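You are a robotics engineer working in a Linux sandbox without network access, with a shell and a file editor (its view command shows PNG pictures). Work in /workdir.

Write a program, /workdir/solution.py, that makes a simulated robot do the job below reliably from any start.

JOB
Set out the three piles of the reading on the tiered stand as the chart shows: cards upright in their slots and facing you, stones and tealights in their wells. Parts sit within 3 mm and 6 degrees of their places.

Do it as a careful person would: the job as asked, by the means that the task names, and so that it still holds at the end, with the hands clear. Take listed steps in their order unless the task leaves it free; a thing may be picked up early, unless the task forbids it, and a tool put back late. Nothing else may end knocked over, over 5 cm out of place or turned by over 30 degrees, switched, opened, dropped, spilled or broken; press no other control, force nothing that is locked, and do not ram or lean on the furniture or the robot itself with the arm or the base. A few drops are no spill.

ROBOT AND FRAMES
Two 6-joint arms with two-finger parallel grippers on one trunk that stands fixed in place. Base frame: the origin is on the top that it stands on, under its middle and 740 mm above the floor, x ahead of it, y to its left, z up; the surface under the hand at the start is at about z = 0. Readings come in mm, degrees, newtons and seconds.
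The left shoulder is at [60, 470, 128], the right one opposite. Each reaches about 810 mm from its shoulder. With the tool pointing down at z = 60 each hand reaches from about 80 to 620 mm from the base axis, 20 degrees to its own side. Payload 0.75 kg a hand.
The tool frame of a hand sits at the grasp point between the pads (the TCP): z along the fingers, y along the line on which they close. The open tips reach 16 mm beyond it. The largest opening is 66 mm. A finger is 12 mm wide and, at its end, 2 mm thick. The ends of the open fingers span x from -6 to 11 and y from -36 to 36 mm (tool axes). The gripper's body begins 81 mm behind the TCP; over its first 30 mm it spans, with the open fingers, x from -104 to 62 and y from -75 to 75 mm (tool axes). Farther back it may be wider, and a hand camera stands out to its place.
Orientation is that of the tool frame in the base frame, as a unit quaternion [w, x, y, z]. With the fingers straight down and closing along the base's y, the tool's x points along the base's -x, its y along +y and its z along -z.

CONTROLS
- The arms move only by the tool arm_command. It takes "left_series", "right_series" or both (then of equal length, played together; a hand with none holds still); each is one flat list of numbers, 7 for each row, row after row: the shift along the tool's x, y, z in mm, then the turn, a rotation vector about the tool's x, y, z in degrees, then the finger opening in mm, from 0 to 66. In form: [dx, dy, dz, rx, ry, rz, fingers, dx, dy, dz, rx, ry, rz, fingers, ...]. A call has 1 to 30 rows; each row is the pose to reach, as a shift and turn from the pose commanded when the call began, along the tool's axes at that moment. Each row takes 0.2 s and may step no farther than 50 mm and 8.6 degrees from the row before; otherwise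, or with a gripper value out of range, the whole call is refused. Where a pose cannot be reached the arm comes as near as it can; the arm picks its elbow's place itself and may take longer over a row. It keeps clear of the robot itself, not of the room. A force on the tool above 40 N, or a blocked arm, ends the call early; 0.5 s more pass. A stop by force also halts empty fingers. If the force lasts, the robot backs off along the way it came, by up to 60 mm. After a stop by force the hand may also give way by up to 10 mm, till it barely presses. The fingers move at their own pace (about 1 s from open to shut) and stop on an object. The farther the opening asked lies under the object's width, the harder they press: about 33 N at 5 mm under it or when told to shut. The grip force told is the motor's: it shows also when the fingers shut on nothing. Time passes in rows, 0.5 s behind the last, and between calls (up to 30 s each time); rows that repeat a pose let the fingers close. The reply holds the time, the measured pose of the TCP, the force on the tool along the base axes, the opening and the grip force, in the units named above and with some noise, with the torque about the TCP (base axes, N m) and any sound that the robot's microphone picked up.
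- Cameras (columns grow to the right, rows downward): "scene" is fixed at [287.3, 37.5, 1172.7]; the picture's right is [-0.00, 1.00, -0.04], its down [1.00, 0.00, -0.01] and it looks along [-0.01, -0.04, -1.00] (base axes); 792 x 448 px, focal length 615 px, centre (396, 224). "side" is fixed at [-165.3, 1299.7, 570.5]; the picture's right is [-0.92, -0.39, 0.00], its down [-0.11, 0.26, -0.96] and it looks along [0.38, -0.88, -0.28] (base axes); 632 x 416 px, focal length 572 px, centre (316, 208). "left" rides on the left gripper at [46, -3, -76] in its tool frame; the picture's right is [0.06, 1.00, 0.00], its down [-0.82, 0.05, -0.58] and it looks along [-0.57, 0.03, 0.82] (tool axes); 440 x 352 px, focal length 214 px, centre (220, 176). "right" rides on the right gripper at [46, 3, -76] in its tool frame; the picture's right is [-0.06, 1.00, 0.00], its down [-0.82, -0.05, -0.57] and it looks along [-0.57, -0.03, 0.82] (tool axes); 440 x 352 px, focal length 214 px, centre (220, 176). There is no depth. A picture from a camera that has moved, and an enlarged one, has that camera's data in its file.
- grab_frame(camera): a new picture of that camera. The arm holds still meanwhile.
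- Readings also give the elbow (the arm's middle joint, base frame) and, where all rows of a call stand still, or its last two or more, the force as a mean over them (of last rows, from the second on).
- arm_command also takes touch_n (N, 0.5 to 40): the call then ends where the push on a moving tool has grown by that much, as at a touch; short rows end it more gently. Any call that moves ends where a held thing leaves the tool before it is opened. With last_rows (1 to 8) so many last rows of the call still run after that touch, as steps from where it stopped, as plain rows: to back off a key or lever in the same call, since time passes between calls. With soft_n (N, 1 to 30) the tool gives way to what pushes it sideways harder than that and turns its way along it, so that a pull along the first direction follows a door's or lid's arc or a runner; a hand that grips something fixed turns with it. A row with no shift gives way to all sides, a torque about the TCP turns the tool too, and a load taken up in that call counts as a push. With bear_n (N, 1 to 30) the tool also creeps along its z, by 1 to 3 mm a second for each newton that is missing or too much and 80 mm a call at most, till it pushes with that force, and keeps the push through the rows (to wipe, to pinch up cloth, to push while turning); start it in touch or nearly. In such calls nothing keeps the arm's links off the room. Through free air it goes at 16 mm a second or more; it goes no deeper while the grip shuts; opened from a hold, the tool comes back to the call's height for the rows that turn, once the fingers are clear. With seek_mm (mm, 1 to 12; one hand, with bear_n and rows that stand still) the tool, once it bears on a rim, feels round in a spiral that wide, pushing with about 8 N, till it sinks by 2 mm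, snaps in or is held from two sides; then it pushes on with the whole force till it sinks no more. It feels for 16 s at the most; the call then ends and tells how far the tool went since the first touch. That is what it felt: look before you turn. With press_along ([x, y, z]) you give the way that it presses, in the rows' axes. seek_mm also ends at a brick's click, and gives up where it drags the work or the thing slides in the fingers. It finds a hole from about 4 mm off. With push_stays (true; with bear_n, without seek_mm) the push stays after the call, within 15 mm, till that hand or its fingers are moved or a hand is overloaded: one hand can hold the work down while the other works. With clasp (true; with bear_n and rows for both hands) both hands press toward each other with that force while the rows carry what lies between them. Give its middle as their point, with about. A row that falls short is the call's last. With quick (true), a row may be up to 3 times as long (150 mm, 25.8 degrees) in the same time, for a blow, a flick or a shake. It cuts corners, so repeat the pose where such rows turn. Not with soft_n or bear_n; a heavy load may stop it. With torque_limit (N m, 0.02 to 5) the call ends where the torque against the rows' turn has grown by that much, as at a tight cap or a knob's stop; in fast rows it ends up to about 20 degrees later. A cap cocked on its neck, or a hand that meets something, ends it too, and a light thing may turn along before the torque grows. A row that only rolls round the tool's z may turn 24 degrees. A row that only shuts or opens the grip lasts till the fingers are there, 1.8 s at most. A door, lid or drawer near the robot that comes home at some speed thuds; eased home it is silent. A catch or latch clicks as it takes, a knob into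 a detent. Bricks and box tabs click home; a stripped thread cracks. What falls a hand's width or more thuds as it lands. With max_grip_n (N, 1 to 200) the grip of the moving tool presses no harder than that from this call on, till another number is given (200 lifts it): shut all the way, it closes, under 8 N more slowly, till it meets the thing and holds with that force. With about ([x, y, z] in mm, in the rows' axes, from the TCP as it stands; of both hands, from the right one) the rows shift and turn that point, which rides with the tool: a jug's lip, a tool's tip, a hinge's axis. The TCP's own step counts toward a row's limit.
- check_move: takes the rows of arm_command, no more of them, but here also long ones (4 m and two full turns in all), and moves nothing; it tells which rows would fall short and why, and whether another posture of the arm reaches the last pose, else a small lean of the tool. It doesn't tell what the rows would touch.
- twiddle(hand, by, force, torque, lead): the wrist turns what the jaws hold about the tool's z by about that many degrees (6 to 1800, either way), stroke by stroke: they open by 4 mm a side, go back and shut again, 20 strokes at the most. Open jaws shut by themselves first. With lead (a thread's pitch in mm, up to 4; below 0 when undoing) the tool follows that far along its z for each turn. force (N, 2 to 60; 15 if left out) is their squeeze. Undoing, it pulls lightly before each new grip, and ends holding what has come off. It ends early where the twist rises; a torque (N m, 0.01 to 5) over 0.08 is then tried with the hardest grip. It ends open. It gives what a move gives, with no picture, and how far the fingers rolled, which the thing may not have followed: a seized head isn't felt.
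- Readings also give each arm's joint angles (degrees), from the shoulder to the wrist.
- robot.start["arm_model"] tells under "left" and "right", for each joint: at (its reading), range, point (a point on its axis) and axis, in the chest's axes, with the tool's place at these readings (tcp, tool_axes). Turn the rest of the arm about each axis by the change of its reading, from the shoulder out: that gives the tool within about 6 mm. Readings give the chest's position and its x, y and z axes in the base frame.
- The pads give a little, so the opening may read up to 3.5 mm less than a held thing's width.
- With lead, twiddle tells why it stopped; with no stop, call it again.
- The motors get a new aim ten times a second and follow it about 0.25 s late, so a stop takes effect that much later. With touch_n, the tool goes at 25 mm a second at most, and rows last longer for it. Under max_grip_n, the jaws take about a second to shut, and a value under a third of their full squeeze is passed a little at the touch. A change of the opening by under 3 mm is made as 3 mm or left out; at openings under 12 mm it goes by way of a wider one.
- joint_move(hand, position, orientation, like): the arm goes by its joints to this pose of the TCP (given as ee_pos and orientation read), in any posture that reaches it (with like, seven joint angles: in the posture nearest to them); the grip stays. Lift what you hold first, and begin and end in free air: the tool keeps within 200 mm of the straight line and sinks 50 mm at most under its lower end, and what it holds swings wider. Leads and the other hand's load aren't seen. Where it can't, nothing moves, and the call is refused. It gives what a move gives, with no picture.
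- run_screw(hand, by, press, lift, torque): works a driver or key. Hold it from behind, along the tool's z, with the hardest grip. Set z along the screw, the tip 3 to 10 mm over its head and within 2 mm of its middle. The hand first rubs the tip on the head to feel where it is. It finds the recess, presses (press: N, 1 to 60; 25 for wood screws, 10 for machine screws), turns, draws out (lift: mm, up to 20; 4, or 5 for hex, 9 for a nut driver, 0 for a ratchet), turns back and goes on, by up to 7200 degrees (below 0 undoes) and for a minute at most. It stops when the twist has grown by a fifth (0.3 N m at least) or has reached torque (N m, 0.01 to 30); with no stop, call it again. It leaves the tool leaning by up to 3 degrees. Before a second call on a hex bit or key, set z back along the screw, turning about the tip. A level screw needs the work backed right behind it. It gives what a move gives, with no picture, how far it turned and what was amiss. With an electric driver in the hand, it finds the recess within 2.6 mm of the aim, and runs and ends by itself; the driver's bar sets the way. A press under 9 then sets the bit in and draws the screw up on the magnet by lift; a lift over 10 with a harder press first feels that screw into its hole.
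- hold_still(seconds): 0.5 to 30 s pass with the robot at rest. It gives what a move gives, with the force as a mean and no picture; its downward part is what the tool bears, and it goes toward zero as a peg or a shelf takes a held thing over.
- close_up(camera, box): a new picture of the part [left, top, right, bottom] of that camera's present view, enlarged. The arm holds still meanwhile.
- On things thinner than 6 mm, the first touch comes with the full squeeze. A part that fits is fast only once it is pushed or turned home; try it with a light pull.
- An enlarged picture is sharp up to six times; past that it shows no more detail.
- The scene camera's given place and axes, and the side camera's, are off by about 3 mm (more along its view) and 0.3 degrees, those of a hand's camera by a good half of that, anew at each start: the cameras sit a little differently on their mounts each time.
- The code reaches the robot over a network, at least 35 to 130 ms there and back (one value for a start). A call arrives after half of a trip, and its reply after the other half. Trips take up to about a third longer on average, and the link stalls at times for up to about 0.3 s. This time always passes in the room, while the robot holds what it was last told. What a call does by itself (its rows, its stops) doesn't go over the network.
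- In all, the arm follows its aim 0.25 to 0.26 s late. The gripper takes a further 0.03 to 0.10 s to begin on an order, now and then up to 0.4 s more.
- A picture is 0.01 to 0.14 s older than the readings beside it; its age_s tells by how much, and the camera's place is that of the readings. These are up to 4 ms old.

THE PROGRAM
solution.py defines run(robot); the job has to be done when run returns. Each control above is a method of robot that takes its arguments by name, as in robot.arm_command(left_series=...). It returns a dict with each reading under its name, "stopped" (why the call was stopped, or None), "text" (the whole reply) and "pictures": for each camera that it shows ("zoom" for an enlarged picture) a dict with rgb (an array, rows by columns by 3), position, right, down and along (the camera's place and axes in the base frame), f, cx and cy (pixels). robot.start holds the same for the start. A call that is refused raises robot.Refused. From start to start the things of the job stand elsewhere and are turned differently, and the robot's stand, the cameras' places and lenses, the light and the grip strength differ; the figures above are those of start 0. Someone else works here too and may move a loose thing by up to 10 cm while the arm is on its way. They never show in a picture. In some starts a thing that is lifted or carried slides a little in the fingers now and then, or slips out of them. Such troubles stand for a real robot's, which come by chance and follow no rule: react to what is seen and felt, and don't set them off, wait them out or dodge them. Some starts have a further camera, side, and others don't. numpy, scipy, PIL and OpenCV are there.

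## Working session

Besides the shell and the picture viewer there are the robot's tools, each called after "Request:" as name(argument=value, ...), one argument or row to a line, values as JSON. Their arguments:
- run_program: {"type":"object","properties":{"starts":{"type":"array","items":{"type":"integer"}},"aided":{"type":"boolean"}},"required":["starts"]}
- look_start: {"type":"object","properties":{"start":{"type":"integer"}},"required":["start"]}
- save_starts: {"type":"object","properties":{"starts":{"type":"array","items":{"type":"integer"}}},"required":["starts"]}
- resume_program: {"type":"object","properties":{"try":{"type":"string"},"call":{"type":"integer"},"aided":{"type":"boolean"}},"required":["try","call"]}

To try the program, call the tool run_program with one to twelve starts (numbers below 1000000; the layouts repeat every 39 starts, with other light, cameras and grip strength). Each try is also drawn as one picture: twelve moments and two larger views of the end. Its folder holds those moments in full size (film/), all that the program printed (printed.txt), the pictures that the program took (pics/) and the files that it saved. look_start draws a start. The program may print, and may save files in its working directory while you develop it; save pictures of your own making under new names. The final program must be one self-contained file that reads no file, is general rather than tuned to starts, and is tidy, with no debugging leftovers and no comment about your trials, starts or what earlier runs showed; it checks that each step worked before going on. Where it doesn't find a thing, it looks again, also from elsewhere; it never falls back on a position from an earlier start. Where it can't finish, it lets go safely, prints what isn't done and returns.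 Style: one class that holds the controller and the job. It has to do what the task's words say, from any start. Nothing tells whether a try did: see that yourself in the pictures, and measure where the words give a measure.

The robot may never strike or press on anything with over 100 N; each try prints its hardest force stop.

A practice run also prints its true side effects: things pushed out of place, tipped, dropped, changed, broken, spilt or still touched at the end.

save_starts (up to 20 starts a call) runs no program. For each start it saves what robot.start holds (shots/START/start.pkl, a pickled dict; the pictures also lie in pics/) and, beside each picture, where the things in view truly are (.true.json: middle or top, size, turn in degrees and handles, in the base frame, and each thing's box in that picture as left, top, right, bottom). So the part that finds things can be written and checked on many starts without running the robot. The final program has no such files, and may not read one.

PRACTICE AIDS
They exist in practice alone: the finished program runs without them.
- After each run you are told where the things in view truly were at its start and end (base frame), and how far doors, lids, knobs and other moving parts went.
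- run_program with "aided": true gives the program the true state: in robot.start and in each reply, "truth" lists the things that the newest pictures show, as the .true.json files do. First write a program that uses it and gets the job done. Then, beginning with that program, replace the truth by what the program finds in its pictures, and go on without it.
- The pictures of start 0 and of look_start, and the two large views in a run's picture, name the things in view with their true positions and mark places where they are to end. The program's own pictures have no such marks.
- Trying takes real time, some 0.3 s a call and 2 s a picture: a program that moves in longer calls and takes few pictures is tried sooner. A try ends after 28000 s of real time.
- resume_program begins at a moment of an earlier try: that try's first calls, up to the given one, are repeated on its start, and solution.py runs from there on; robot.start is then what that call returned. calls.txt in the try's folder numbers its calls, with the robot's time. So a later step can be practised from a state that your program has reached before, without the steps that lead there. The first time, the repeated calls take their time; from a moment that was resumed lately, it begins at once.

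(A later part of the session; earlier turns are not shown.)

```bash
cd /workdir && cat src/d_motion.py
```

```text
# --------------------------------------------------------------------------
# The controller and the job

# What is unknown about an arm, and by how much: joint offsets, shoulder place,
# camera mount (shift, turn) and how the joints give under their load.
UNKNOWNS = np.r_[1.5, 1.5, 1.5, 3, 3, 3, 8, 8, 4, 1.5, 1.5, 1.5, 0.2, 0.2, 0.2,
                 0.01, 0.35, 0.3, 0.2, 0.2, 0.01]
# Lines of sight of a hand's camera, in tool axes: over the open fingers, and between them.
SIGHTS = unit([(-0.16, 0.0, 1.0), (-0.36, 0.0, 1.0)])
# Rough mm of hand travel for a degree of each joint.
TRAVEL = np.array([8.0, 8.0, 6.0, 4.0, 4.0, 3.0])
# Handling: the middle of the pads in the tool's frame, where they take a round
# thing, how hard, how far the fingers open, and how high a thing is lifted.
PAD = np.array([1.0, 0.0, 8.0])
GRIP_HEIGHT = {"stone": 21.0, "tealight": 15.0}
OPEN_BY, LET_GO_BY = 15.0, 11.0
PICK_RISE, PUT_RISE = 45.0, 28.0


class Reading:
    """Drives both arms and lays out the reading."""

    def __init__(self, robot):
        self.robot = robot
        self.arms = [self.new_arm(name, side) for name, side in (("left", 1), ("right", -1))]
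        self.stand = self.chart = self.scene_pose = None
        self.things, self.racks, self.greys = [], [], {}
        self.surveyed = False
        self.random = np.random.default_rng(0)
        self.take(robot.start)
        for arm in self.arms:
            arm.mount = invert(arm.read) @ given_pose(robot.start["pictures"][arm.name])
            arm.asked = arm.width

    def new_arm(self, name, side):
        start = self.robot.start
        shoulder = np.add(start["chest position"], start["arm_model"][name]["point"][1])
        return Record(name=name, side=side, base=shoulder, shoulder=shoulder, held=None,
                      error=np.zeros(len(UNKNOWNS)), sightings=[], command=None,
                      goal=None, lean=np.zeros(6), adrift=True)

    def other(self, arm):
        return self.arms[arm is self.arms[0]]

    # ---- readings

    def take(self, reply):
        """Keep the readings of a reply."""
        for arm in self.arms:
            if arm.name + "_ee_pos" in reply:
                w, x, y, z = reply[arm.name + "_orientation"]
                arm.read = frame(reply[arm.name + "_ee_pos"],
                                 Rotation.from_quat([x, y, z, w]).as_matrix())
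                arm.joints = reply[arm.name + "_joint angles"]
                arm.width = reply[arm.name + "_width"]
            self.correct(arm)
        return reply

    def correct(self, arm):
        """Work out an arm's true angles and tool pose from its readings."""
        arm.read_q = inverse(arm.base, arm.read)
        arm.shoulder = arm.base + arm.error[6:9]
        arm.q = arm.read_q + self.offsets(arm.error, arm.read_q)
        arm.tool = forward(arm.shoulder, arm.q)

    @staticmethod
    def offsets(error, q):
        return error[:6] + error[15:] * joint_loads(q)

    def camera_pose(self, arm, error, read_q):
        tool = forward(arm.base + error[6:9], read_q + self.offsets(error, read_q))
        return tool @ nudged(arm.mount, error[9:15])

    # ---- the room

    def hand_balls(self, arm, width=None):
        balls = gripper_balls(arm.width if width is None else width, 6.0)
        if arm.held is None:
            return balls
        load = thing_balls(arm.held.kind)
        return np.vstack([balls, np.c_[place(invert(arm.grip), load[:, :3]), load[:, 3]]])

    def balls_now(self, arm):
        return arm_balls(arm.shoulder, arm.q[None], self.hand_balls(arm))[0]

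    def furniture(self):
        """The solids that block a view."""
        solids = stand_solids(self.stand) if self.stand is not None else []
        if self.chart is not None:
            half = CHART_WIDTH / 2 + 2
            solids.append(solid(self.chart, (0, -half, -12), (12, half, CHART_HEIGHT + 2)))
        return solids + [solid(rack, (-10, -57, -10), (10, 57, RACK_DEPTH)) for rack in self.racks]

    def loose(self, skip=()):
        carried = [arm.held for arm in self.arms]
        return [thing_solid(thing) for thing in self.things
                if thing.pose is not None and not any(thing is s for s in (*skip, *carried))]

    def blockers(self, skip=()):
        return self.furniture() + self.loose(skip)

    def ground(self):
        """The table and the mat on it."""
        solids = [solid(frame(), (-400, -900, -99), (900, 900, 0))]
        if self.stand is not None:
            solids.append(solid(self.stand, (-121, -410, -9), (164, 410, MAT_TOP)))
        return solids

    def obstacles(self, skip=()):
        world = frame()
        solids = [solid(world, (-52, -52, 0), (52, 52, 1200), True),
                  solid(world, (760, -900, 0), (900, 900, 1200)),
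                  solid(world, (-400, -900, 0), (900, -680, 1200)),
                  solid(world, (-400, 790, 0), (900, 900, 1200))]
        solids += [solid(frame(arm.shoulder * [1, 1, 0]), (-r, -r, 0), (r, r, top), True)
                   for arm in self.arms for r, top in ((112, 22), (62, 170))]
        return solids + self.ground() + self.blockers(skip) + self.unexplored(skip)

    def unexplored(self, wanted):
        """Room that counts as filled: the table's far ends, unless a wanted thing lies
        there, and wherever the chart and the cards may be while they are not yet found."""
        solids = []
        if self.chart is None:
            solids.append(solid(frame((490, 0, 0), turn(1, 25.0)), (0, -420, 0), (99, 420, 320)))
        if not self.surveyed:
            return solids + [solid(frame(), (150, -560, 0), (520, 560, 160))]
        for side in (-1, 1):
            end = solid(self.stand @ frame((160, side * 660, 0)), (-160, -140, 0), (160, 140, 72))
            spots = [[(*thing.pose[:3, 3], 30)] for thing in wanted if thing.pose is not None]
            if not spots or clearance(np.array(spots), [end]).min() > 0:
                solids.append(end)
        return solids

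    def gaps(self, arm, q, hand_balls, solids):
        """An arm's clearance from the solids and the other arm, at each row of angles."""
        balls = arm_balls(arm.shoulder, np.atleast_2d(q), hand_balls)
        return np.minimum(clearance(balls[:, :-3], solids),
                          ball_clearance(balls, self.balls_now(self.other(arm))) - 8)

    # ---- moving

    def anchor(self, arm, rise=0.0):
        """Make the commanded pose known by naming one outright."""
        arm.adrift = False
        for lift in (rise, 0.0):
            pose = shifted(arm.read, lift * UP)
            x, y, z, w = Rotation.from_matrix(pose[:3, :3]).as_quat().tolist()
            try:
                self.take(self.robot.joint_move(hand=arm.name, position=pose[:3, 3].tolist(),
                                                orientation=[w, x, y, z], like=arm.joints))
            except self.robot.Refused:
                continue
            arm.command, arm.goal, arm.lean = pose, arm.q, np.zeros(6)
            return
        self.assume_command(arm)

    def assume_command(self, arm):
        arm.command = forward(arm.base, arm.read_q - droop(arm.q))
        arm.goal, arm.lean = arm.q, np.zeros(6)

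    def play(self, arm, path, width=None, **options):
        """Run through rows of true angles, leading each joint by its droop and friction."""
        arm.asked = arm.asked if width is None else float(width)
        poses = [arm.command]
        for q in path:
            arm.lean = np.clip(0.5 * arm.lean + (q - arm.goal) / 0.08, -1, 1)
            arm.goal = q
            pose = forward(arm.base, q - self.offsets(arm.error, q - arm.error[:6]) - droop(q)
                           + friction(q) * arm.lean)
            step = difference(poses[-1], pose)
            parts = int(max(np.linalg.norm(step[:3]) / 49, np.linalg.norm(step[3:]) / 8.4)) + 1
            poses += [nudged(poses[-1], step * i / parts) for i in range(1, parts)] + [pose]
        for first in range(1, len(poses), 30):
            batch = poses[first:first + 30]
            rows = [[*difference(arm.command, pose), arm.asked] for pose in batch]
            reply = self.take(self.robot.arm_command(
                **{arm.name + "_series": np.round(rows, 4).ravel().tolist()}, **options))
            arm.command = batch[-1]
            if reply["stopped"]:
                self.assume_command(arm)
                arm.adrift = True
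                raise Trouble(f"the {arm.name} arm was stopped: {reply['stopped']}")

    @staticmethod
    def eased(length, pace):
        """Shares of a way for each row, starting and ending slowly."""
        rows = int(np.ceil(np.pi / 2 * length / pace)) + 1
        return (1 - np.cos(np.pi * np.arange(1, rows + 1) / rows)) / 2

    def route(self, arm, target, width, margin=14.0):
        """Way points in joint space that keep clear of everything."""
        hand, solids = self.hand_balls(arm, max(width, arm.width)), self.obstacles()
        ends = np.array([arm.q, target])
        nodes = [ends]
        tools = forward(arm.shoulder, ends)
        nodes += [inverse(arm.shoulder, shifted(tools, rise * UP)) for rise in (35, 80, 140)]
        blend = self.random.uniform(-0.1, 1.1, (90, 1))
        nodes.append(ends[0] + blend * (ends[1] - ends[0]) + [0, -12, 0, 0, 0, 0]
                     + self.random.normal(size=(90, 6)) * [12, 14, 18, 10, 10, 10])
        nodes = np.vstack(nodes)
        usable = in_range(nodes) & (self.gaps(arm, nodes, hand, solids) > margin)
        usable[:2] = True
        nodes = nodes[usable]
        end_gaps = self.gaps(arm, ends, hand, solids)
        lengths = np.linalg.norm((nodes[:, None] - nodes) * TRAVEL, axis=-1)
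        costs, checked = lengths + 120, np.zeros(lengths.shape, bool)
        for _ in range(250):
            _, before = dijkstra(costs, indices=1, return_predecessors=True)
            if before[0] < 0:
                break
            way = [0]
            while way[-1] != 1:
                way.append(before[way[-1]])
            for i, j in zip(way, way[1:]):
                if checked[i, j]:
                    continue
                q = np.linspace(nodes[i], nodes[j], int(lengths[i, j] / 14) + 2)
                away = np.linalg.norm((q[:, None] - ends) * TRAVEL, axis=-1)
                wanted = np.minimum(margin, (end_gaps - 2 + 0.1 * away).min(1))
                if (self.gaps(arm, q, hand, solids) < wanted).any():
                    costs[i, j] = costs[j, i] = 0
                    break
                checked[i, j] = checked[j, i] = True
            else:
                return nodes[way]
        if margin > 8:
            return self.route(arm, target, width, margin - 3)
        raise Trouble(f"the {arm.name} arm finds no free way")

    def travel(self, arm, target, width=None):
        """Go through free air to these joint angles."""
        width = arm.asked if width is None else width
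        if arm.adrift:
            self.anchor(arm)
        way, path = self.route(arm, target, width), []
        for a, b in zip(way, way[1:]):
            poses = forward(arm.shoulder, np.linspace(a, b, 6))
            steps = np.array([difference(*pair) for pair in zip(poses, poses[1:])])
            length = max(np.linalg.norm(steps[:, :3], axis=1).sum(),
                         5.5 * np.linalg.norm(steps[:, 3:], axis=1).sum())
            path += list(a + self.eased(length, 44)[:, None] * (b - a))
        self.play(arm, path, width)

    def line(self, arm, start, end, pace):
        """Rows of joint angles for a straight way between two tool poses."""
        step = difference(start, end)
        length = max(np.linalg.norm(step[:3]), 3 * np.linalg.norm(step[3:]))
        return inverse(arm.shoulder, np.array([nudged(start, share * step)
                                               for share in self.eased(length, pace)]))

    def glide(self, arm, pose, pace=14.0, width=None):
        """Go straight to a tool pose."""
        self.play(arm, self.line(arm, forward(arm.shoulder, arm.goal), pose, pace), width)

    def shift(self, arm, step, pace=5.0):
        """Go straight on by a step from where the tool is, keeping its trim."""
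        path = self.line(arm, arm.tool, shifted(arm.tool, step), pace)
        self.play(arm, path + arm.goal - arm.q)

    def trim(self, arm, pose, point=(0, 0, 0), within=0.8):
        """Bring a point of the tool's frame plumb over where it is in that tool pose.

        The big joints stick and jump, so this is left to the wrist.
        """
        target = place(pose, point)

        def misses(q):
            tool = forward(arm.shoulder, q)
            return np.r_[(place(tool, point) - target)[:2] / within,
                         rotation_vector(tool[:3, :3] @ pose[:3, :3].T)[2] / 1.2]

        arm.goal = np.r_[arm.q[:3], arm.goal[3:]]
        for attempt in range(6):
            miss = misses(arm.q)
            if np.linalg.norm(miss) < 1 + 0.1 * attempt:
                break
            slopes = np.transpose([misses(arm.q + d) - miss for d in 0.01 * np.eye(6)[3:]]) / 0.01
            step = np.linalg.solve(slopes.T @ slopes + 0.05 * np.eye(3), -slopes.T @ miss)
            self.play(arm, [arm.goal + np.r_[0, 0, 0, np.clip(0.7 * step, -2, 2)]])

    def set_fingers(self, arm, width, **options):
        self.play(arm, [arm.goal] * 2, width, **options)

    def park(self, arm):
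        rest = np.array([-8.0 * arm.side, -28, 105, 0, 100, -8.0 * arm.side])
        if np.abs(arm.q - rest).max() > 6:
            self.travel(arm, rest)
```

```bash
cd /workdir && cat src/e_look.py
```

```text
    # ---- looking

    def view(self, picture, arm):
        pose = self.camera_pose(arm, arm.error, arm.read_q) if arm else self.scene_pose
        balls = [arm_balls(a.shoulder, a.q[None], gripper_balls(a.width))[0] for a in self.arms]
        view = make_view(picture, given_pose(picture) if pose is None else pose, np.vstack(balls))
        view.camera = arm.name if arm else "scene"
        return view

    def look(self, arm=None):
        """A picture from an arm's camera, or else from the scene camera."""
        camera = arm.name if arm else "scene"
        return self.view(self.robot.grab_frame(camera=camera)["pictures"][camera], arm)

    def zoom(self, arm, points, most=6.0):
        """An enlarged picture of the part of a camera's view that holds these points."""
        camera = arm.name if arm else "scene"
        whole = self.view(self.robot.start["pictures"][camera], arm)
        pixels = np.clip(project(whole, np.asarray(points, float)), 0, whole.size)
        scale = np.clip((np.ptp(pixels, axis=0) / whole.size).max(), 1 / most, 1)
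        size = np.ceil(scale * whole.size / 2) * 2
        corner = np.clip((pixels.min(0) + pixels.max(0) - size) // 2, 0, whole.size - size)
        box = np.r_[corner, corner + size].astype(int).tolist()
        view = self.view(self.robot.close_up(camera=camera, box=box)["pictures"]["zoom"], arm)
        view.zoom = view.f / whole.f
        return view

    def vantage(self, arm, points, wishes, distances, yaws=range(-180, 180, 30), skip=()):
        """Joint angles from which the camera has these points in plain view, or None.

        wishes are directions to look in and distances how far off, the best first.
        """
        points = np.atleast_2d(points)
        rank, distance, yaw, aim = [a.ravel() for a in np.meshgrid(
            range(len(wishes)), np.array(distances, float), yaws, range(len(SIGHTS)))]
        sight = unit(wishes)[rank]
        axes = pointing_down(yaw)
        axes = swing((axes @ SIGHTS[aim, :, None])[..., 0], sight) @ axes
        eyes = (points.min(0) + points.max(0)) / 2 - distance[:, None] * sight
        tools = frame(eyes - axes @ arm.mount[:3, 3], axes)
        q = inverse(arm.shoulder, tools)
        cost = (np.minimum(0.4 * rank, 0.8 + 0.1 * rank) + np.abs(distance - distances[0]) / 80
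                + np.linalg.norm((q - arm.q) * TRAVEL, axis=1) / 700 + 0.3 * aim
                + np.maximum(0, 45 - q[:, 2]) / 30)
        usable = np.flatnonzero(in_range(q))
        if len(usable):
            gaps = self.gaps(arm, q[usable], self.hand_balls(arm, WIDEST), self.obstacles())
            usable = usable[gaps > 16]
        view = self.view(self.robot.start["pictures"][arm.name], arm)
        blockers, others = self.blockers(skip), self.balls_now(self.other(arm))
        own, best = gripper_balls(WIDEST), (np.inf, None)
        for i in usable[np.argsort(cost[usable])]:
            if cost[i] > best[0]:
                break
            view.pose = tools[i] @ arm.mount
            view.balls = np.vstack([others, np.c_[place(tools[i], own[:, :3]), own[:, 3]]])
            missed = 1 - (seen(view, points, blockers) & in_picture(view, points, 12)).mean()
            if missed < 0.7 and cost[i] + 12 * missed < best[0]:
                best = cost[i] + 12 * missed, q[i]
        return best[1]

    def face(self, arm, points, wishes, distances, **options):
        """Bring an arm's camera to where it sees these points; False if there is no way."""
        q = self.vantage(arm, points, wishes, distances, **options)
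        if q is not None:
            self.travel(arm, q, WIDEST)
        return q is not None

    def ahead(self, *directions):
        """Directions of the stand's frame, in the base frame."""
        return np.array(directions, float) @ self.stand[:3, :3].T

    # ---- calibration

    def steady(self, view, doubt=0.25, also=()):
        """Correct a view's camera pose by what it shows of the stand."""
        fit = resect(view, moved_edges(self.stand, stand_edges()), self.blockers() + list(also),
                     doubt)
        if fit.count >= 12 and fit.share > 0.45:
            view.pose = fit.pose
        return fit

    def sight_stand(self, arm):
        """Find the stand in the arm's picture and refine what is known of the arm."""
        view = self.look(arm)
        fit = self.steady(view, (7.5, 3, 3, 1.5, 1)[min(len(arm.sightings), 4)])
        if fit.count < 50 or fit.share < 0.5:
            return None
        slack = np.diag(np.square([0.2] * 3 + [0.05] * 3))
        spread = np.linalg.inv(fit.information / 2 + 1e-6 * np.eye(6)) + slack
        arm.sightings.append(Record(read_q=arm.read_q, pose=fit.pose,
                                    weight=np.linalg.cholesky(np.linalg.inv(spread)).T))

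        def misses(error):
            parts = [s.weight @ difference(s.pose, self.camera_pose(arm, error, s.read_q))
                     for s in arm.sightings]
            return np.concatenate([part / (1 + part @ part / 40) ** 0.25 for part in parts]
                                  + [error / UNKNOWNS])

        before = arm.q
        arm.error = least_squares(misses, arm.error, x_scale=UNKNOWNS, max_nfev=25).x
        self.correct(arm)
        arm.goal = arm.goal + arm.q - before
        return view

    def calibrate(self, arm):
        """Look at the stand from many postures, to learn where the arm truly is."""
        side, views = arm.side, []
        forth, across = self.ahead((1, 0, 0), (0, -side, 0))
        postures = [((-10, 60), 0.2 * across, 330, 0), ((0, 110), 0.1 * across, 270, -80),
                    ((0, 110), 0.3 * across, 270, 80), ((0, -60), 0.9 * across, 280, 90),
                    ((0, -20), 0.6 * across, 260, -90), ((0, 60), 0.7 * forth, 270, 0),
                    ((-30, 130), -0.3 * forth, 260, -30), ((-20, -90), 1.3 * across, 260, -90)]
        for attempt in range(2):
            for (x, y), slant, distance, yaw in postures:
                wishes = [slant + more * across - UP for more in (0, 0.2, 0.45, 0.8)]
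                if self.face(arm, place(self.stand, (x, side * y, 70)), wishes,
                             distance + 25 * attempt + np.array([0, 30, 60]), yaws=[side * yaw]):
                    views.append(self.sight_stand(arm))
            views = [view for view in views if view is not None]
            if len(views) >= 6:
                break
        if len(views) < 4:
            raise Trouble(f"the {arm.name} camera cannot make out the stand")
        self.learn_grey(views)

    def learn_grey(self, views):
        """Take a camera's colour cast from the grey mat."""
        points = plan_grid(np.arange(-108, 150, 8.0), np.arange(-280, 280, 8.0), MAT_TOP)
        points, solids = place(self.stand, points.reshape(-1, 3)), stand_solids(self.stand)
        points = points[clearance(np.c_[points, np.full(len(points), 6.0)][:, None], solids) > 0]
        colours = [sample(view.rgb, project(view, points)[None])[0][seen(view, points, solids)]
                   for view in views]
        self.greys[views[0].camera] = np.median(colour_tones(np.vstack(colours)), axis=0)[1:]

    # ---- the survey

    def survey(self):
        """Find the stand and the chart, read the chart, and find the cards and parts."""
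        for arm in self.arms:
            self.anchor(arm, 30.0)
        for arm in self.arms:
            self.park(arm)
        self.find_furniture()
        for arm in self.arms:
            self.calibrate(arm)
            if not self.things:
                self.read_chart(arm)
            if self.things:
                self.find_cards(arm, arm.side, 0)
            self.park(arm)
        if not self.things:
            raise Trouble("the chart cannot be read")
        for attempt in range(4):
            for arm in self.arms:
                if self.missing(cards=True):
                    self.find_cards(arm, arm.side if attempt < 3 else -arm.side, attempt)
                    self.park(arm)
        self.surveyed = True
        self.find_parts()

    def missing(self, cards):
        return [thing for thing in self.things
                if thing.pose is None and (thing.kind == "card") == cards]

    def find_furniture(self):
        for attempt in range(3):
            view = self.look()
            stand, fit = find_stand(view)
            view.pose = stand @ invert(fit.pose) @ view.pose
            chart = find_chart(view, stand)
            if fit.share > 0.55 and chart.share > 0.5:
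                self.stand, self.chart, self.scene_pose = stand, chart.pose, view.pose
                self.learn_grey([view])
                return
            for arm in self.arms:
                self.travel(arm, arm.q + [6 * arm.side, -8, 0, 0, 0, 0])
        raise Trouble("the stand or the chart is not to be seen")

    def read_chart(self, arm):
        """Learn from the chart which card and which parts go where."""
        faces, spots = {}, {}
        for attempt in range(3):
            for piles in ((0, 1, 2),) if attempt == 0 else ((0,), (1,), (2,)):
                if all((step, pile) in faces and (kind, pile) in spots
                       for pile in piles for step in range(3) for kind in WELLS):
                    continue
                ys = [CHART_COLUMNS[pile] + y for pile in piles for y in (24, -24)]
                points = place(self.chart, [(-2, y - 45 * (z < 50), z) for y in ys
                                            for z in (25, 60, 160, 260)])
                wishes = self.ahead(*[(1, -arm.side * k, -0.6 - 0.3 * attempt)
                                      for k in (0.2, 0.4, 0.6, 0.9)])
                if not self.face(arm, points, wishes, (380, 430, 480, 330)):
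                    continue
                fit = fit_edges([self.look(arm)], chart_edges(), self.chart, (9, 9, 6, 1, 1, 2),
                                (12, 8, 6, 4, 3, 2), tolerance=1.0)
                if fit.share > 0.55:
                    self.chart = fit.pose
                    for pile in piles:
                        self.read_pile(arm, pile, faces, spots)
        if len(faces) < 9 or len(spots) < 6:
            return
        self.things = [Record(kind="card", name=f"the card for {STEP_NAMES[step]} of pile {pile + 1}",
                              face=face, edges=face_edges(face), goal=self.slot(step, pile))
                       for (step, pile), face in faces.items()]
        for kind in WELLS:
            names = [key for key in PART_COLOURS if key[1] == kind]
            unlike = [[np.linalg.norm(spots[kind, pile] - PART_COLOURS[key]) for key in names]
                      for pile in range(3)]
            self.things += [Record(kind=kind, colour=names[i][0], goal=self.well(kind, pile),
                                   name=f"the {names[i][0]} {kind} of pile {pile + 1}")
                            for pile, i in zip(*linear_sum_assignment(unlike))]
        for thing in self.things:
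            vars(thing).update(pose=None, exact=False, done=False, tries=0, false_leads=[])

    def read_pile(self, arm, pile, faces, spots):
        """Add the pictures of a pile's cards and the colours of its parts."""
        y = CHART_COLUMNS[pile]
        for low, high in ((20, 125), (122, 260)):
            view = self.zoom(arm, place(self.chart, box_corners((0, y - 22, (low + high) / 2),
                                                                (0, 50, (high - low) / 2))))
            fit = fit_edges([view], chart_edges(), self.chart, (2, 2, 2, 0.3, 0.2, 0.2),
                            (2 * view.zoom, 4, 3), tolerance=1.2)
            for step in range(3):
                points = thumbnail_points(fit.pose, step, pile)
                if seen(view, points[::14, ::12].reshape(-1, 3)).all() and fit.share > 0.5:
                    faces[step, pile] = sample(view.rgb, project(view, points))
            for kind, (across, up) in CHART_SPOTS.items():
                ring = place(fit.pose, turn(0, np.arange(0, 360, 30))[:, :, 1] * 6
                             + (0, y + across, up))
                paper = place(fit.pose, [(0, y - 29 + k, up) for k in (-2, 0, 2)])
                if seen(view, np.vstack([ring, paper])).all():
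                    spot, white = [np.median(colour_tones(sample(
                        view.rgb, project(view, points)[None])[0]), axis=0) for points in (ring, paper)]
                    spots[kind, pile] = (spot - white)[1:]

    def find_cards(self, arm, side, attempt):
        """Look for the missing cards in the holders on one side of the stand."""
        middle = self.stand @ frame(((35, -30, 90, 35)[attempt], side * 345, 0))
        points = place(middle, box_corners((0, 0, 135), (115, 55, 18)))
        slants = (0.3, 0.5, 0, -0.3, 0.8) if side == arm.side else (1.0, 1.3, 1.6)
        wishes = self.ahead(*[(1, side * k, -1.3) for k in slants])
        if not self.face(arm, points, wishes, (330, 370, 290, 410, 460)):
            return
        view, cards = self.zoom(arm, points, 1.3), self.missing(cards=True)
        found = find_faces(view, [card.face for card in cards], middle)
        for i in np.argsort([-score for score, _ in found]):
            score, pose = found[i]
            taken = any(np.linalg.norm((rack - pose)[:3, 3] * [1, 0.2, 1]) < 14
                        for rack in self.racks)
            if score > 0.6 and not taken:
                cards[i].pose = pose
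                fit = self.fit_card(view, cards[i], (5, 5, 0.5, 0.2, 0.7, 3))
                cards[i].pose = fit.pose if fit.share > 0.5 and score > 0.72 else None
                if cards[i].pose is not None:
                    self.racks.append(frame(fit.pose[:3, 3], turn(2, heading(fit.pose))))

    def fit_card(self, view, card, spread, pose=None, reach=8):
        """Fit the picture on a card's face to a view, starting near its supposed pose."""
        pose = card.pose if pose is None else pose
        solids = self.blockers([card])
        _, shift = best_shift(view, moved_edges(pose, card.edges), solids, reach)
        view = Record(**{**vars(view), "centre": view.centre + shift})
        rough = fit_edges([view], card.edges, pose, np.maximum(spread, 1), (5, 3), solids, 0.9)
        return fit_edges([Record(**{**vars(view), "centre": view.centre - shift})], card.edges,
                         pose, spread, (3, 2, 2), solids, 0.9,
                         start=moved_to(view, rough.pose, shift))

    # ---- finding the stones and the tealights

    def blobs(self, view, part):
        if not hasattr(view, "classes"):
            covers = [place(card.pose, box_corners((0, 0, 80), (3, 52, 66)))
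                      for card in self.things if card.kind == "card" and card.pose is not None]
            covers.append(place(self.chart, box_corners((0, 0, 162), (1, 214, 144))))
            view.classes = colour_classes(view, self.greys[view.camera], covers)
        return [blob for blob in find_blobs(view, part, self.ground() + stand_solids(self.stand))
                if all(np.linalg.norm(blob.point - lead) > 20 for lead in part.false_leads)]

    def spot_parts(self, view):
        """Give a rough place to each part that is missing or has been moved."""
        for part in self.things:
            if part.kind == "card" or any(part is arm.held for arm in self.arms):
                continue
            blobs = self.blobs(view, part)
            if part.pose is not None:
                middle = middle_of(part.kind, part.pose)
                if any(np.linalg.norm(project(view, middle) - blob.pixel) * np.linalg.norm(
                        middle - view.pose[:3, 3]) / view.f < 12 for blob in blobs):
                    continue
                gone = seen(view, box_corners(middle + 6 * UP, 6), self.blockers([part])).all()
                blobs = [blob for blob in blobs if gone and blob.flaw < 0.8
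                         and np.linalg.norm(blob.point - middle) < 150]
            if blobs and blobs[0].flaw < 1.2:
                part.pose = pose_about(part.kind, blobs[0].point)
                part.exact = part.done = False

    def find_parts(self):
        """Look over the table, from above and then by hand, till no part is missing."""
        self.spot_parts(self.look())
        tour = [(190, 120), (60, 245), (220, 320), (-130, 200), (60, 470), (-150, 30), (170, -20),
                (-60, 450)]
        for (x, y), arm in product(tour, self.arms):
            if not self.missing(cards=False):
                break
            self.park(self.other(arm))
            wishes = self.ahead(*[(a, -arm.side * b, -1) for a, b in
                                  ((0, 0), (0.25, 0), (0, 0.3), (0.3, 0.4), (0.5, 0), (0, 0.8))])
            if self.face(arm, place(self.stand, box_corners((x, arm.side * y, 20), (60, 60, 0))),
                         wishes, (330, 290, 380)):
                self.spot_parts(self.look(arm))

    def close_views(self, arm, part):
        """Two enlarged views of a part and its neighbours, from well apart."""
        views = []
        for _ in range(3):
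            middle = middle_of(part.kind, part.pose)
            wishes = [-UP] + [slant * axes[:, 0] - UP for slant in (0.35, 0.7, 1.1)
                              for axes in turn(2, np.arange(0, 360, 45))]
            wishes = [wish for wish in wishes
                      if all(angle_between(wish, middle - view.pose[:3, 3]) > 30 for view in views)]
            if len(views) == 2 or not self.face(arm, box_corners(middle + 4 * UP, 9), wishes,
                                                (200, 240, 290), skip=[part]):
                break
            view = self.zoom(arm, box_corners(middle, (50, 50, 10)), 2.3)
            self.spot_parts(view)
            if self.blob_at(view, part) is None:
                self.spot_parts(self.look(arm))
            else:
                views.append(view)
        return views

    def blob_at(self, view, part):
        """The blob in a view that stands for a part at about its supposed place."""
        middle = middle_of(part.kind, part.pose)
        pixel, size = project(view, middle), np.linalg.norm(middle - view.pose[:3, 3]) / view.f
        return next((blob for blob in self.blobs(view, part)
                     if np.linalg.norm(blob.pixel - pixel) * size < 25), None)

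    def measure_part(self, part):
        """Find a part's exact pose from close by, and its neighbours' too."""
        middle = middle_of(part.kind, part.pose)
        for arm in sorted(self.arms, key=lambda arm: np.linalg.norm(arm.shoulder - middle)):
            self.park(self.other(arm))
            views = self.close_views(arm, part)
            for other in self.things:
                if other.kind != "card" and other.pose is not None and (
                        other is part or not other.exact):
                    blobs = [self.blob_at(view, other) for view in views]
                    blobs = [blob for blob in blobs if blob is not None]
                    if len(blobs) == 2 or (blobs and other is part):
                        fit = fit_part(other.kind, blobs, self.blockers([other]))
                        if fit.share > 0.45 and fit.count >= 22 * len(blobs):
                            other.pose, other.exact = self.settled(other.kind, fit.pose), True
            if part.exact:
                return
            if views:
                part.false_leads.append(middle_of(part.kind, part.pose))
                break
        part.pose = None
        raise Trouble(f"{part.name} is not where it seemed to be")

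    def settled(self, kind, pose):
        """A measured pose, set true on the table or the mat where it nearly is."""
        middle, axis = middle_of(kind, pose), pose[:3, 2]
        if angle_between(axis, UP) < 7:
            axis, height = UP, HALF_SIZES[kind][2]
        elif kind == "stone" and abs(axis[2]) < 0.09:
            axis, height = axis * [1, 1, 0], HALF_SIZES[kind][0]
        else:
            return pose
        for level in (0, MAT_TOP):
            if abs(middle[2] - height - level) < 3.5:
                middle[2] = level + height
        return pose_about(kind, middle, axis)
```

```bash
cd /workdir && cat src/f_handle.py; cat dev/dbg.py dev/stub.py dev/off.py dev/lg.py dev/tru.py
```

```text
    # ---- choosing grips

    @staticmethod
    def grips(kind):
        """Tool poses in a thing's frame, and a cost for each."""
        if kind == "card":
            tilt, yaw, across = [a.ravel() for a in np.meshgrid(
                np.arange(-50, 51, 10), (-90, 90), (-28, -14, 0, 14, 28))]
            pad = np.c_[0 * across, across, 0 * across + CARD_HEIGHT - 14]
            cost = np.abs(across) / 40 + (tilt / 40) ** 2
        else:
            tilt = np.arange(-60, 61, 7.5)
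            yaw, pad = 0 * tilt, GRIP_HEIGHT[kind] * UP
            cost = (tilt / 30) ** 2
        axes = pointing_down(yaw, tilt)
        return frame(pad - axes @ PAD, axes), cost

    def reach_costs(self, arm, thing, pose, grips, width, rise):
        """Cost and tool pose of each grip on a thing at a pose, for each spin about its axis."""
        spins = frame(axes=turn(2, np.arange(0, 360, 360 if thing.kind == "card" else 15)))
        tools = pose @ spins[:, None] @ grips
        rises = np.array([0, 0.35, 1])[:, None, None, None] * rise * UP
        q = inverse(arm.shoulder, shifted(tools[None], rises))
        usable = in_range(q).all(0) & (np.ptp(q, axis=0).max(-1) < 30)
        gap = np.full(usable.shape, -1.0)
        if usable.any():
            balls = arm_balls(arm.shoulder, q[:, usable].reshape(-1, 6), gripper_balls(width, 6.0))
            gap[usable] = clearance(balls[:, :-3], self.obstacles([thing])).reshape(3, -1).min(0)
        q = q[2]
        cost = (np.maximum(0, 7 - gap) ** 2 / 6 + np.maximum(0, 55 - q[..., 2]) ** 2 / 300
                + np.maximum(0, 40 - q[..., 4]) / 12 + (q[..., 3] / 90) ** 2
                + (q[..., 5] / 170) ** 6 + 8 * np.abs(tools[..., 2, 1]))
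        return np.where(gap > 0.8, cost, np.inf), tools

    def plan_carry(self, arm, thing, start, target):
        """The best grip for taking a thing from a pose to a target: cost and tool poses."""
        grips, cost = self.grips(thing.kind)
        width = 2 * HALF_SIZES[thing.kind][0]
        mouth = shifted(target.pose, min(target.depth, 6) * UP)
        picks, tools = self.reach_costs(arm, thing, start, grips, width + OPEN_BY, PICK_RISE)
        puts, _ = self.reach_costs(arm, thing, mouth, grips, width + LET_GO_BY,
                                   target.depth + PUT_RISE - 6)
        cost = cost + picks.min(0) + puts.min(0)
        best = cost.argmin()
        return Record(cost=cost[best], arm=arm, thing=thing, target=target,
                      tool=tools[picks[:, best].argmin(), best])

    # ---- taking and setting down

    def holding(self, arm):
        width = 2 * HALF_SIZES[arm.held.kind][0]
        return max(0.15, width - 6) < arm.width < width + 3

    def pick(self, plan):
        arm, thing, tool = plan.arm, plan.thing, plan.tool
        width = 2 * HALF_SIZES[thing.kind][0]
        self.travel(arm, inverse(arm.shoulder, shifted(tool, PICK_RISE * UP)), width + OPEN_BY)
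        self.note("above", arm, thing)
        self.glide(arm, tool)
        self.trim(arm, tool, PAD, 1.0)
        self.note("at", arm, thing)
        before = arm.tool
        self.set_fingers(arm, 0.0, max_grip_n=SQUEEZE[thing.kind])
        inside = invert(before) @ thing.pose
        centre = place(inside, HALF_SIZES[thing.kind][2] * UP)
        if thing.kind == "card":
            inside = frame(inside[:3, 3], swing(inside[:3, 0], np.sign(inside[1, 0]) * np.eye(3)[1])
                           @ inside[:3, :3])
        else:
            inside = frame(inside[:3, 3], swing(inside[:3, 2], inside[:3, 2] * [1, 0, 1])
                           @ inside[:3, :3])
        inside = shifted(inside, centre * [1, 0, 1] - place(inside, HALF_SIZES[thing.kind][2] * UP))
        arm.held, arm.grip = thing, invert(inside)
        self.note("shut", arm, thing)
        self.glide(arm, shifted(tool, PICK_RISE * UP), 10)
        self.note("lifted", arm, thing)

    def put(self, arm, target):
        thing = arm.held
        width = 2 * HALF_SIZES[thing.kind][0]
        mouth = shifted(target.pose, min(target.depth, 6) * UP)
        costs, tools = self.reach_costs(arm, thing, mouth, arm.grip[None], width + LET_GO_BY,
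                                        target.depth + PUT_RISE - 6)
        seated = shifted(tools[costs.argmin(), 0], -min(target.depth, 6) * UP)
        self.travel(arm, inverse(arm.shoulder, shifted(seated, (target.depth + PUT_RISE) * UP)))
        self.note("over", arm, thing)
        self.glide(arm, shifted(seated, (target.depth + 6) * UP), 10)
        foot = invert(arm.grip)[:3, 3]
        self.trim(arm, seated, foot)
        self.note("hover", arm, thing)
        for step in (8, 6, 6, 6, 6)[:5 if thing.kind == "card" else 3]:
            self.shift(arm, -step * UP)
            self.note("down", arm, thing)
        self.set_fingers(arm, width + LET_GO_BY)
        self.note("open", arm, thing)
        arm.held, thing.pose = None, target.pose
        self.glide(arm, shifted(seated, PICK_RISE * UP))
        self.note("off", arm, thing)

    def slot(self, step, pile):
        x = STEP_START + (step + 0.5) * STEP_DEPTH
        return Record(pose=self.stand @ frame((x, PILE_YS[pile], STEP_TOPS[step] - SLOT_DEPTH)),
                      depth=SLOT_DEPTH)

    def well(self, kind, pile):
        well = WELLS[kind]
        return Record(pose=self.stand @ frame((WELL_X, PILE_YS[pile] + well.y,
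                                               TRAY_TOP - well.depth)), depth=well.depth)


import pickle, time
np.set_printoptions(suppress=True, precision=2, linewidth=200)
class Debug(Reading):
    def __init__(s, robot):
        s.log=[]; s.truth={}; s.calls=0; s.tag=''; s.t0=time.time(); s.notes=open('notes.txt','w')
        super().__init__(robot)
    def say(s,*a):
        print(f'[{s.calls} t={s.t:.0f}]',*a,file=s.notes,flush=True)
    def take(s, reply):
        for t in reply.get('truth') or []: s.truth[t['name']]=t
        s.t=reply.get('t',0); s.last=reply; s.calls+=1
        return super().take(reply)
    def view(s, picture, arm):
        v=super().view(picture, arm)
        if not any(picture is p for p in s.robot.start['pictures'].values()):
            s.calls+=1
            s.log.append(dict(pic=picture,pose=v.pose.copy(),balls=v.balls,camera=v.camera,tag=s.tag,t=s.t,call=s.calls,
               arms=[dict(read_q=a.read_q,error=a.error.copy(),mount=a.mount,base=a.base,tool=a.tool,width=a.width,grip=getattr(a,'grip',None),held=a.held and a.held.name) for a in s.arms],
               things=[dict(name=getattr(t,'name',None),kind=t.kind,pose=t.pose) for t in s.things],racks=list(s.racks),chart=s.chart))
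            v.n=len(s.log)-1
        return v
    def save(s):
        pickle.dump(dict(log=s.log,stand=s.stand,start=s.robot.start,sightings=[[vars(x) for x in a.sightings] for a in s.arms],error=[a.error for a in s.arms]),open('log.pkl','wb'))
        print('calls',s.calls,'pics',len(s.log),'t',s.t,'real',round(time.time()-s.t0))
    def get_truth(s,cam='scene'):
        r=s.robot.grab_frame(camera=cam); s.calls+=1
        for t in r.get('truth') or []: s.truth[t['name']]=t
        return s.truth
CARDS={'moon':(312,-345,2,0),'heart':(432,-345,1,0),'river':(332,345,0,0),'flame':(282,345,2,1),'sun':(252,-345,1,1),'key':(372,-345,0,1),'leaf':(382,345,2,2),'star':(432,345,1,2),'feather':(232,345,0,2)}
ITEMS={'jade marker':('stone',0),'rose quartz marker':('stone',1),'lapis marker':('stone',2),'yellow tealight':('tealight',0),'teal tealight':('tealight',1),'pink tealight':('tealight',2)}
def stub_world(j,T,y0):
    W=j.stand@frame((-291,-y0,0)); j.W=W
    for n,(x,y,st,pl) in CARDS.items():
        p=W@frame((x,y+y0,11)); j.racks.append(p); j.things.append(Record(name=n+' card',kind='card',pose=p,goal=j.slot(st,pl)))
    for n,(k,pl) in ITEMS.items():
        if n not in T: continue
        t=T[n]; R=turn(2,t['yaw'])@turn(0,t.get('tilt',0))
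        j.things.append(Record(name=n,kind=k,pose=W@frame(t['centre']-R[:,2]*HALF_SIZES[k][2],R),goal=j.well(k,pl)))
    j.chart=W@frame((497,y0+10,5),turn(1,CHART_LEAN))
import sys,pickle,time,glob; sys.path.insert(0,'/workdir/dev')
exec(''.join(open(f).read() for f in sorted(glob.glob('/workdir/src/[a-z]_*.py'))));exec(open('/workdir/dev/stub.py').read())
from tru import truth
np.set_printoptions(suppress=True,precision=2,linewidth=200)
def offline(s):
    j=Reading(Record(start=pickle.load(open(f'/workdir/shots/{s}/start.pkl','rb'))));T=truth(s);y0=T['leaf card']['centre'][1]-345
    j.stand=frame((291,y0,0));stub_world(j,T,y0);return j
from lg import *
def views(run):
    D=load(run);V=[]
    for l in D['log']:
        v=make_view(l['pic'],l['pose'],l['balls']);v.camera=l['camera'];v.tag=l['tag'];v.l=l;V.append(v)
    return D,V
def euler(p): return Rotation.from_matrix(p[:3,:3]).as_euler('ZYX',degrees=True)
PARTS=dict(zip(ITEMS,[Record(colour=c,kind=k) for c,k in PART_COLOURS]))
def grey_of(V,S):
    P=place(S,plan_grid(np.arange(-108,150,8.),np.arange(-280,280,8.),MAT_TOP).reshape(-1,3));P=P[clearance(np.c_[P,0*P[:,0]+6][:,None],stand_solids(S))>0];o=[]
    for v in V:
        k=seen(v,P,stand_solids(S))
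        if k.any(): o.append(sample(v.rgb,project(v,P[k])[None])[0])
    return np.median(colour_tones(np.vstack(o)),0)[1:]
def covers(things,chart):
    return [place(t.pose,box_corners((0,0,80),(3,52,66))) for t in things if t.kind=='card']+[place(chart,box_corners((0,0,160),(1,214,146)))]
def supports(S): return stand_solids(S)+[solid(frame(),(-400,-900,-99),(900,900,0)),solid(S,(-121,-410,-9),(164,410,MAT_TOP))]
def draw(v,P,col=(255,0,0),im=None):
    im=np.clip(v.rgb*1.3,0,255).astype(np.uint8) if im is None else im
    for p in project(v,P): cv2.circle(im,tuple(np.clip(p*4,-9999,9999).round().astype(int).tolist()),3,col,-1,shift=2)
    return im
import pickle,numpy as np,cv2
def load(run): return pickle.load(open(f'/workdir/runs/{run}/log.pkl','rb'))
def tile(ims,name,cols=4,size=(440,352)):
    ims=[cv2.resize(np.clip(i,0,255).astype(np.uint8),size,interpolation=cv2.INTER_AREA) if size else np.clip(i,0,255).astype(np.uint8) for i in ims]
    while len(ims)%cols: ims.append(ims[0]*0)
    cv2.imwrite('/workdir/view/'+name,np.vstack([np.hstack(ims[i:i+cols]) for i in range(0,len(ims),cols)])[...,::-1])
def label(im,t): return cv2.putText(np.ascontiguousarray(np.clip(im,0,255).astype(np.uint8)),t,(4,14),0,.45,(255,255,0),1)
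def mont(L,idx,name,cols=4,size=(440,352)):
    tile([label(cv2.resize(L[i]['pic']['rgb'],(440,352)),f"{i} {L[i]['tag']} {L[i]['camera']}") for i in idx],name,cols,size)
import json,glob,pickle,numpy as np
def truth(s):
    T={}
    for f in glob.glob(f'/workdir/shots/{s}/pics/*.true.json'):
        d=json.load(open(f))
        d=d if isinstance(d,list) else d.get('things',d)
        for t in d: T[t['name']]=t
    return T
NAMES=('jade marker','rose quartz marker','lapis marker','yellow tealight','teal tealight','pink tealight')
if __name__=='__main__':
  for s in range(39):
    T=truth(s);y0=T['leaf card']['centre'][1]-345
    o=f'{s:2d} y0={y0:4.0f} '
    for n in NAMES:
        t=T.get(n)
        o+='%-22s'%('?' if t is None else '%d,%d,%d t%d y%d'%(t['centre'][0],t['centre'][1]-y0,t['centre'][2],t.get('tilt',0),t.get('yaw',0)))
    print(o)
```

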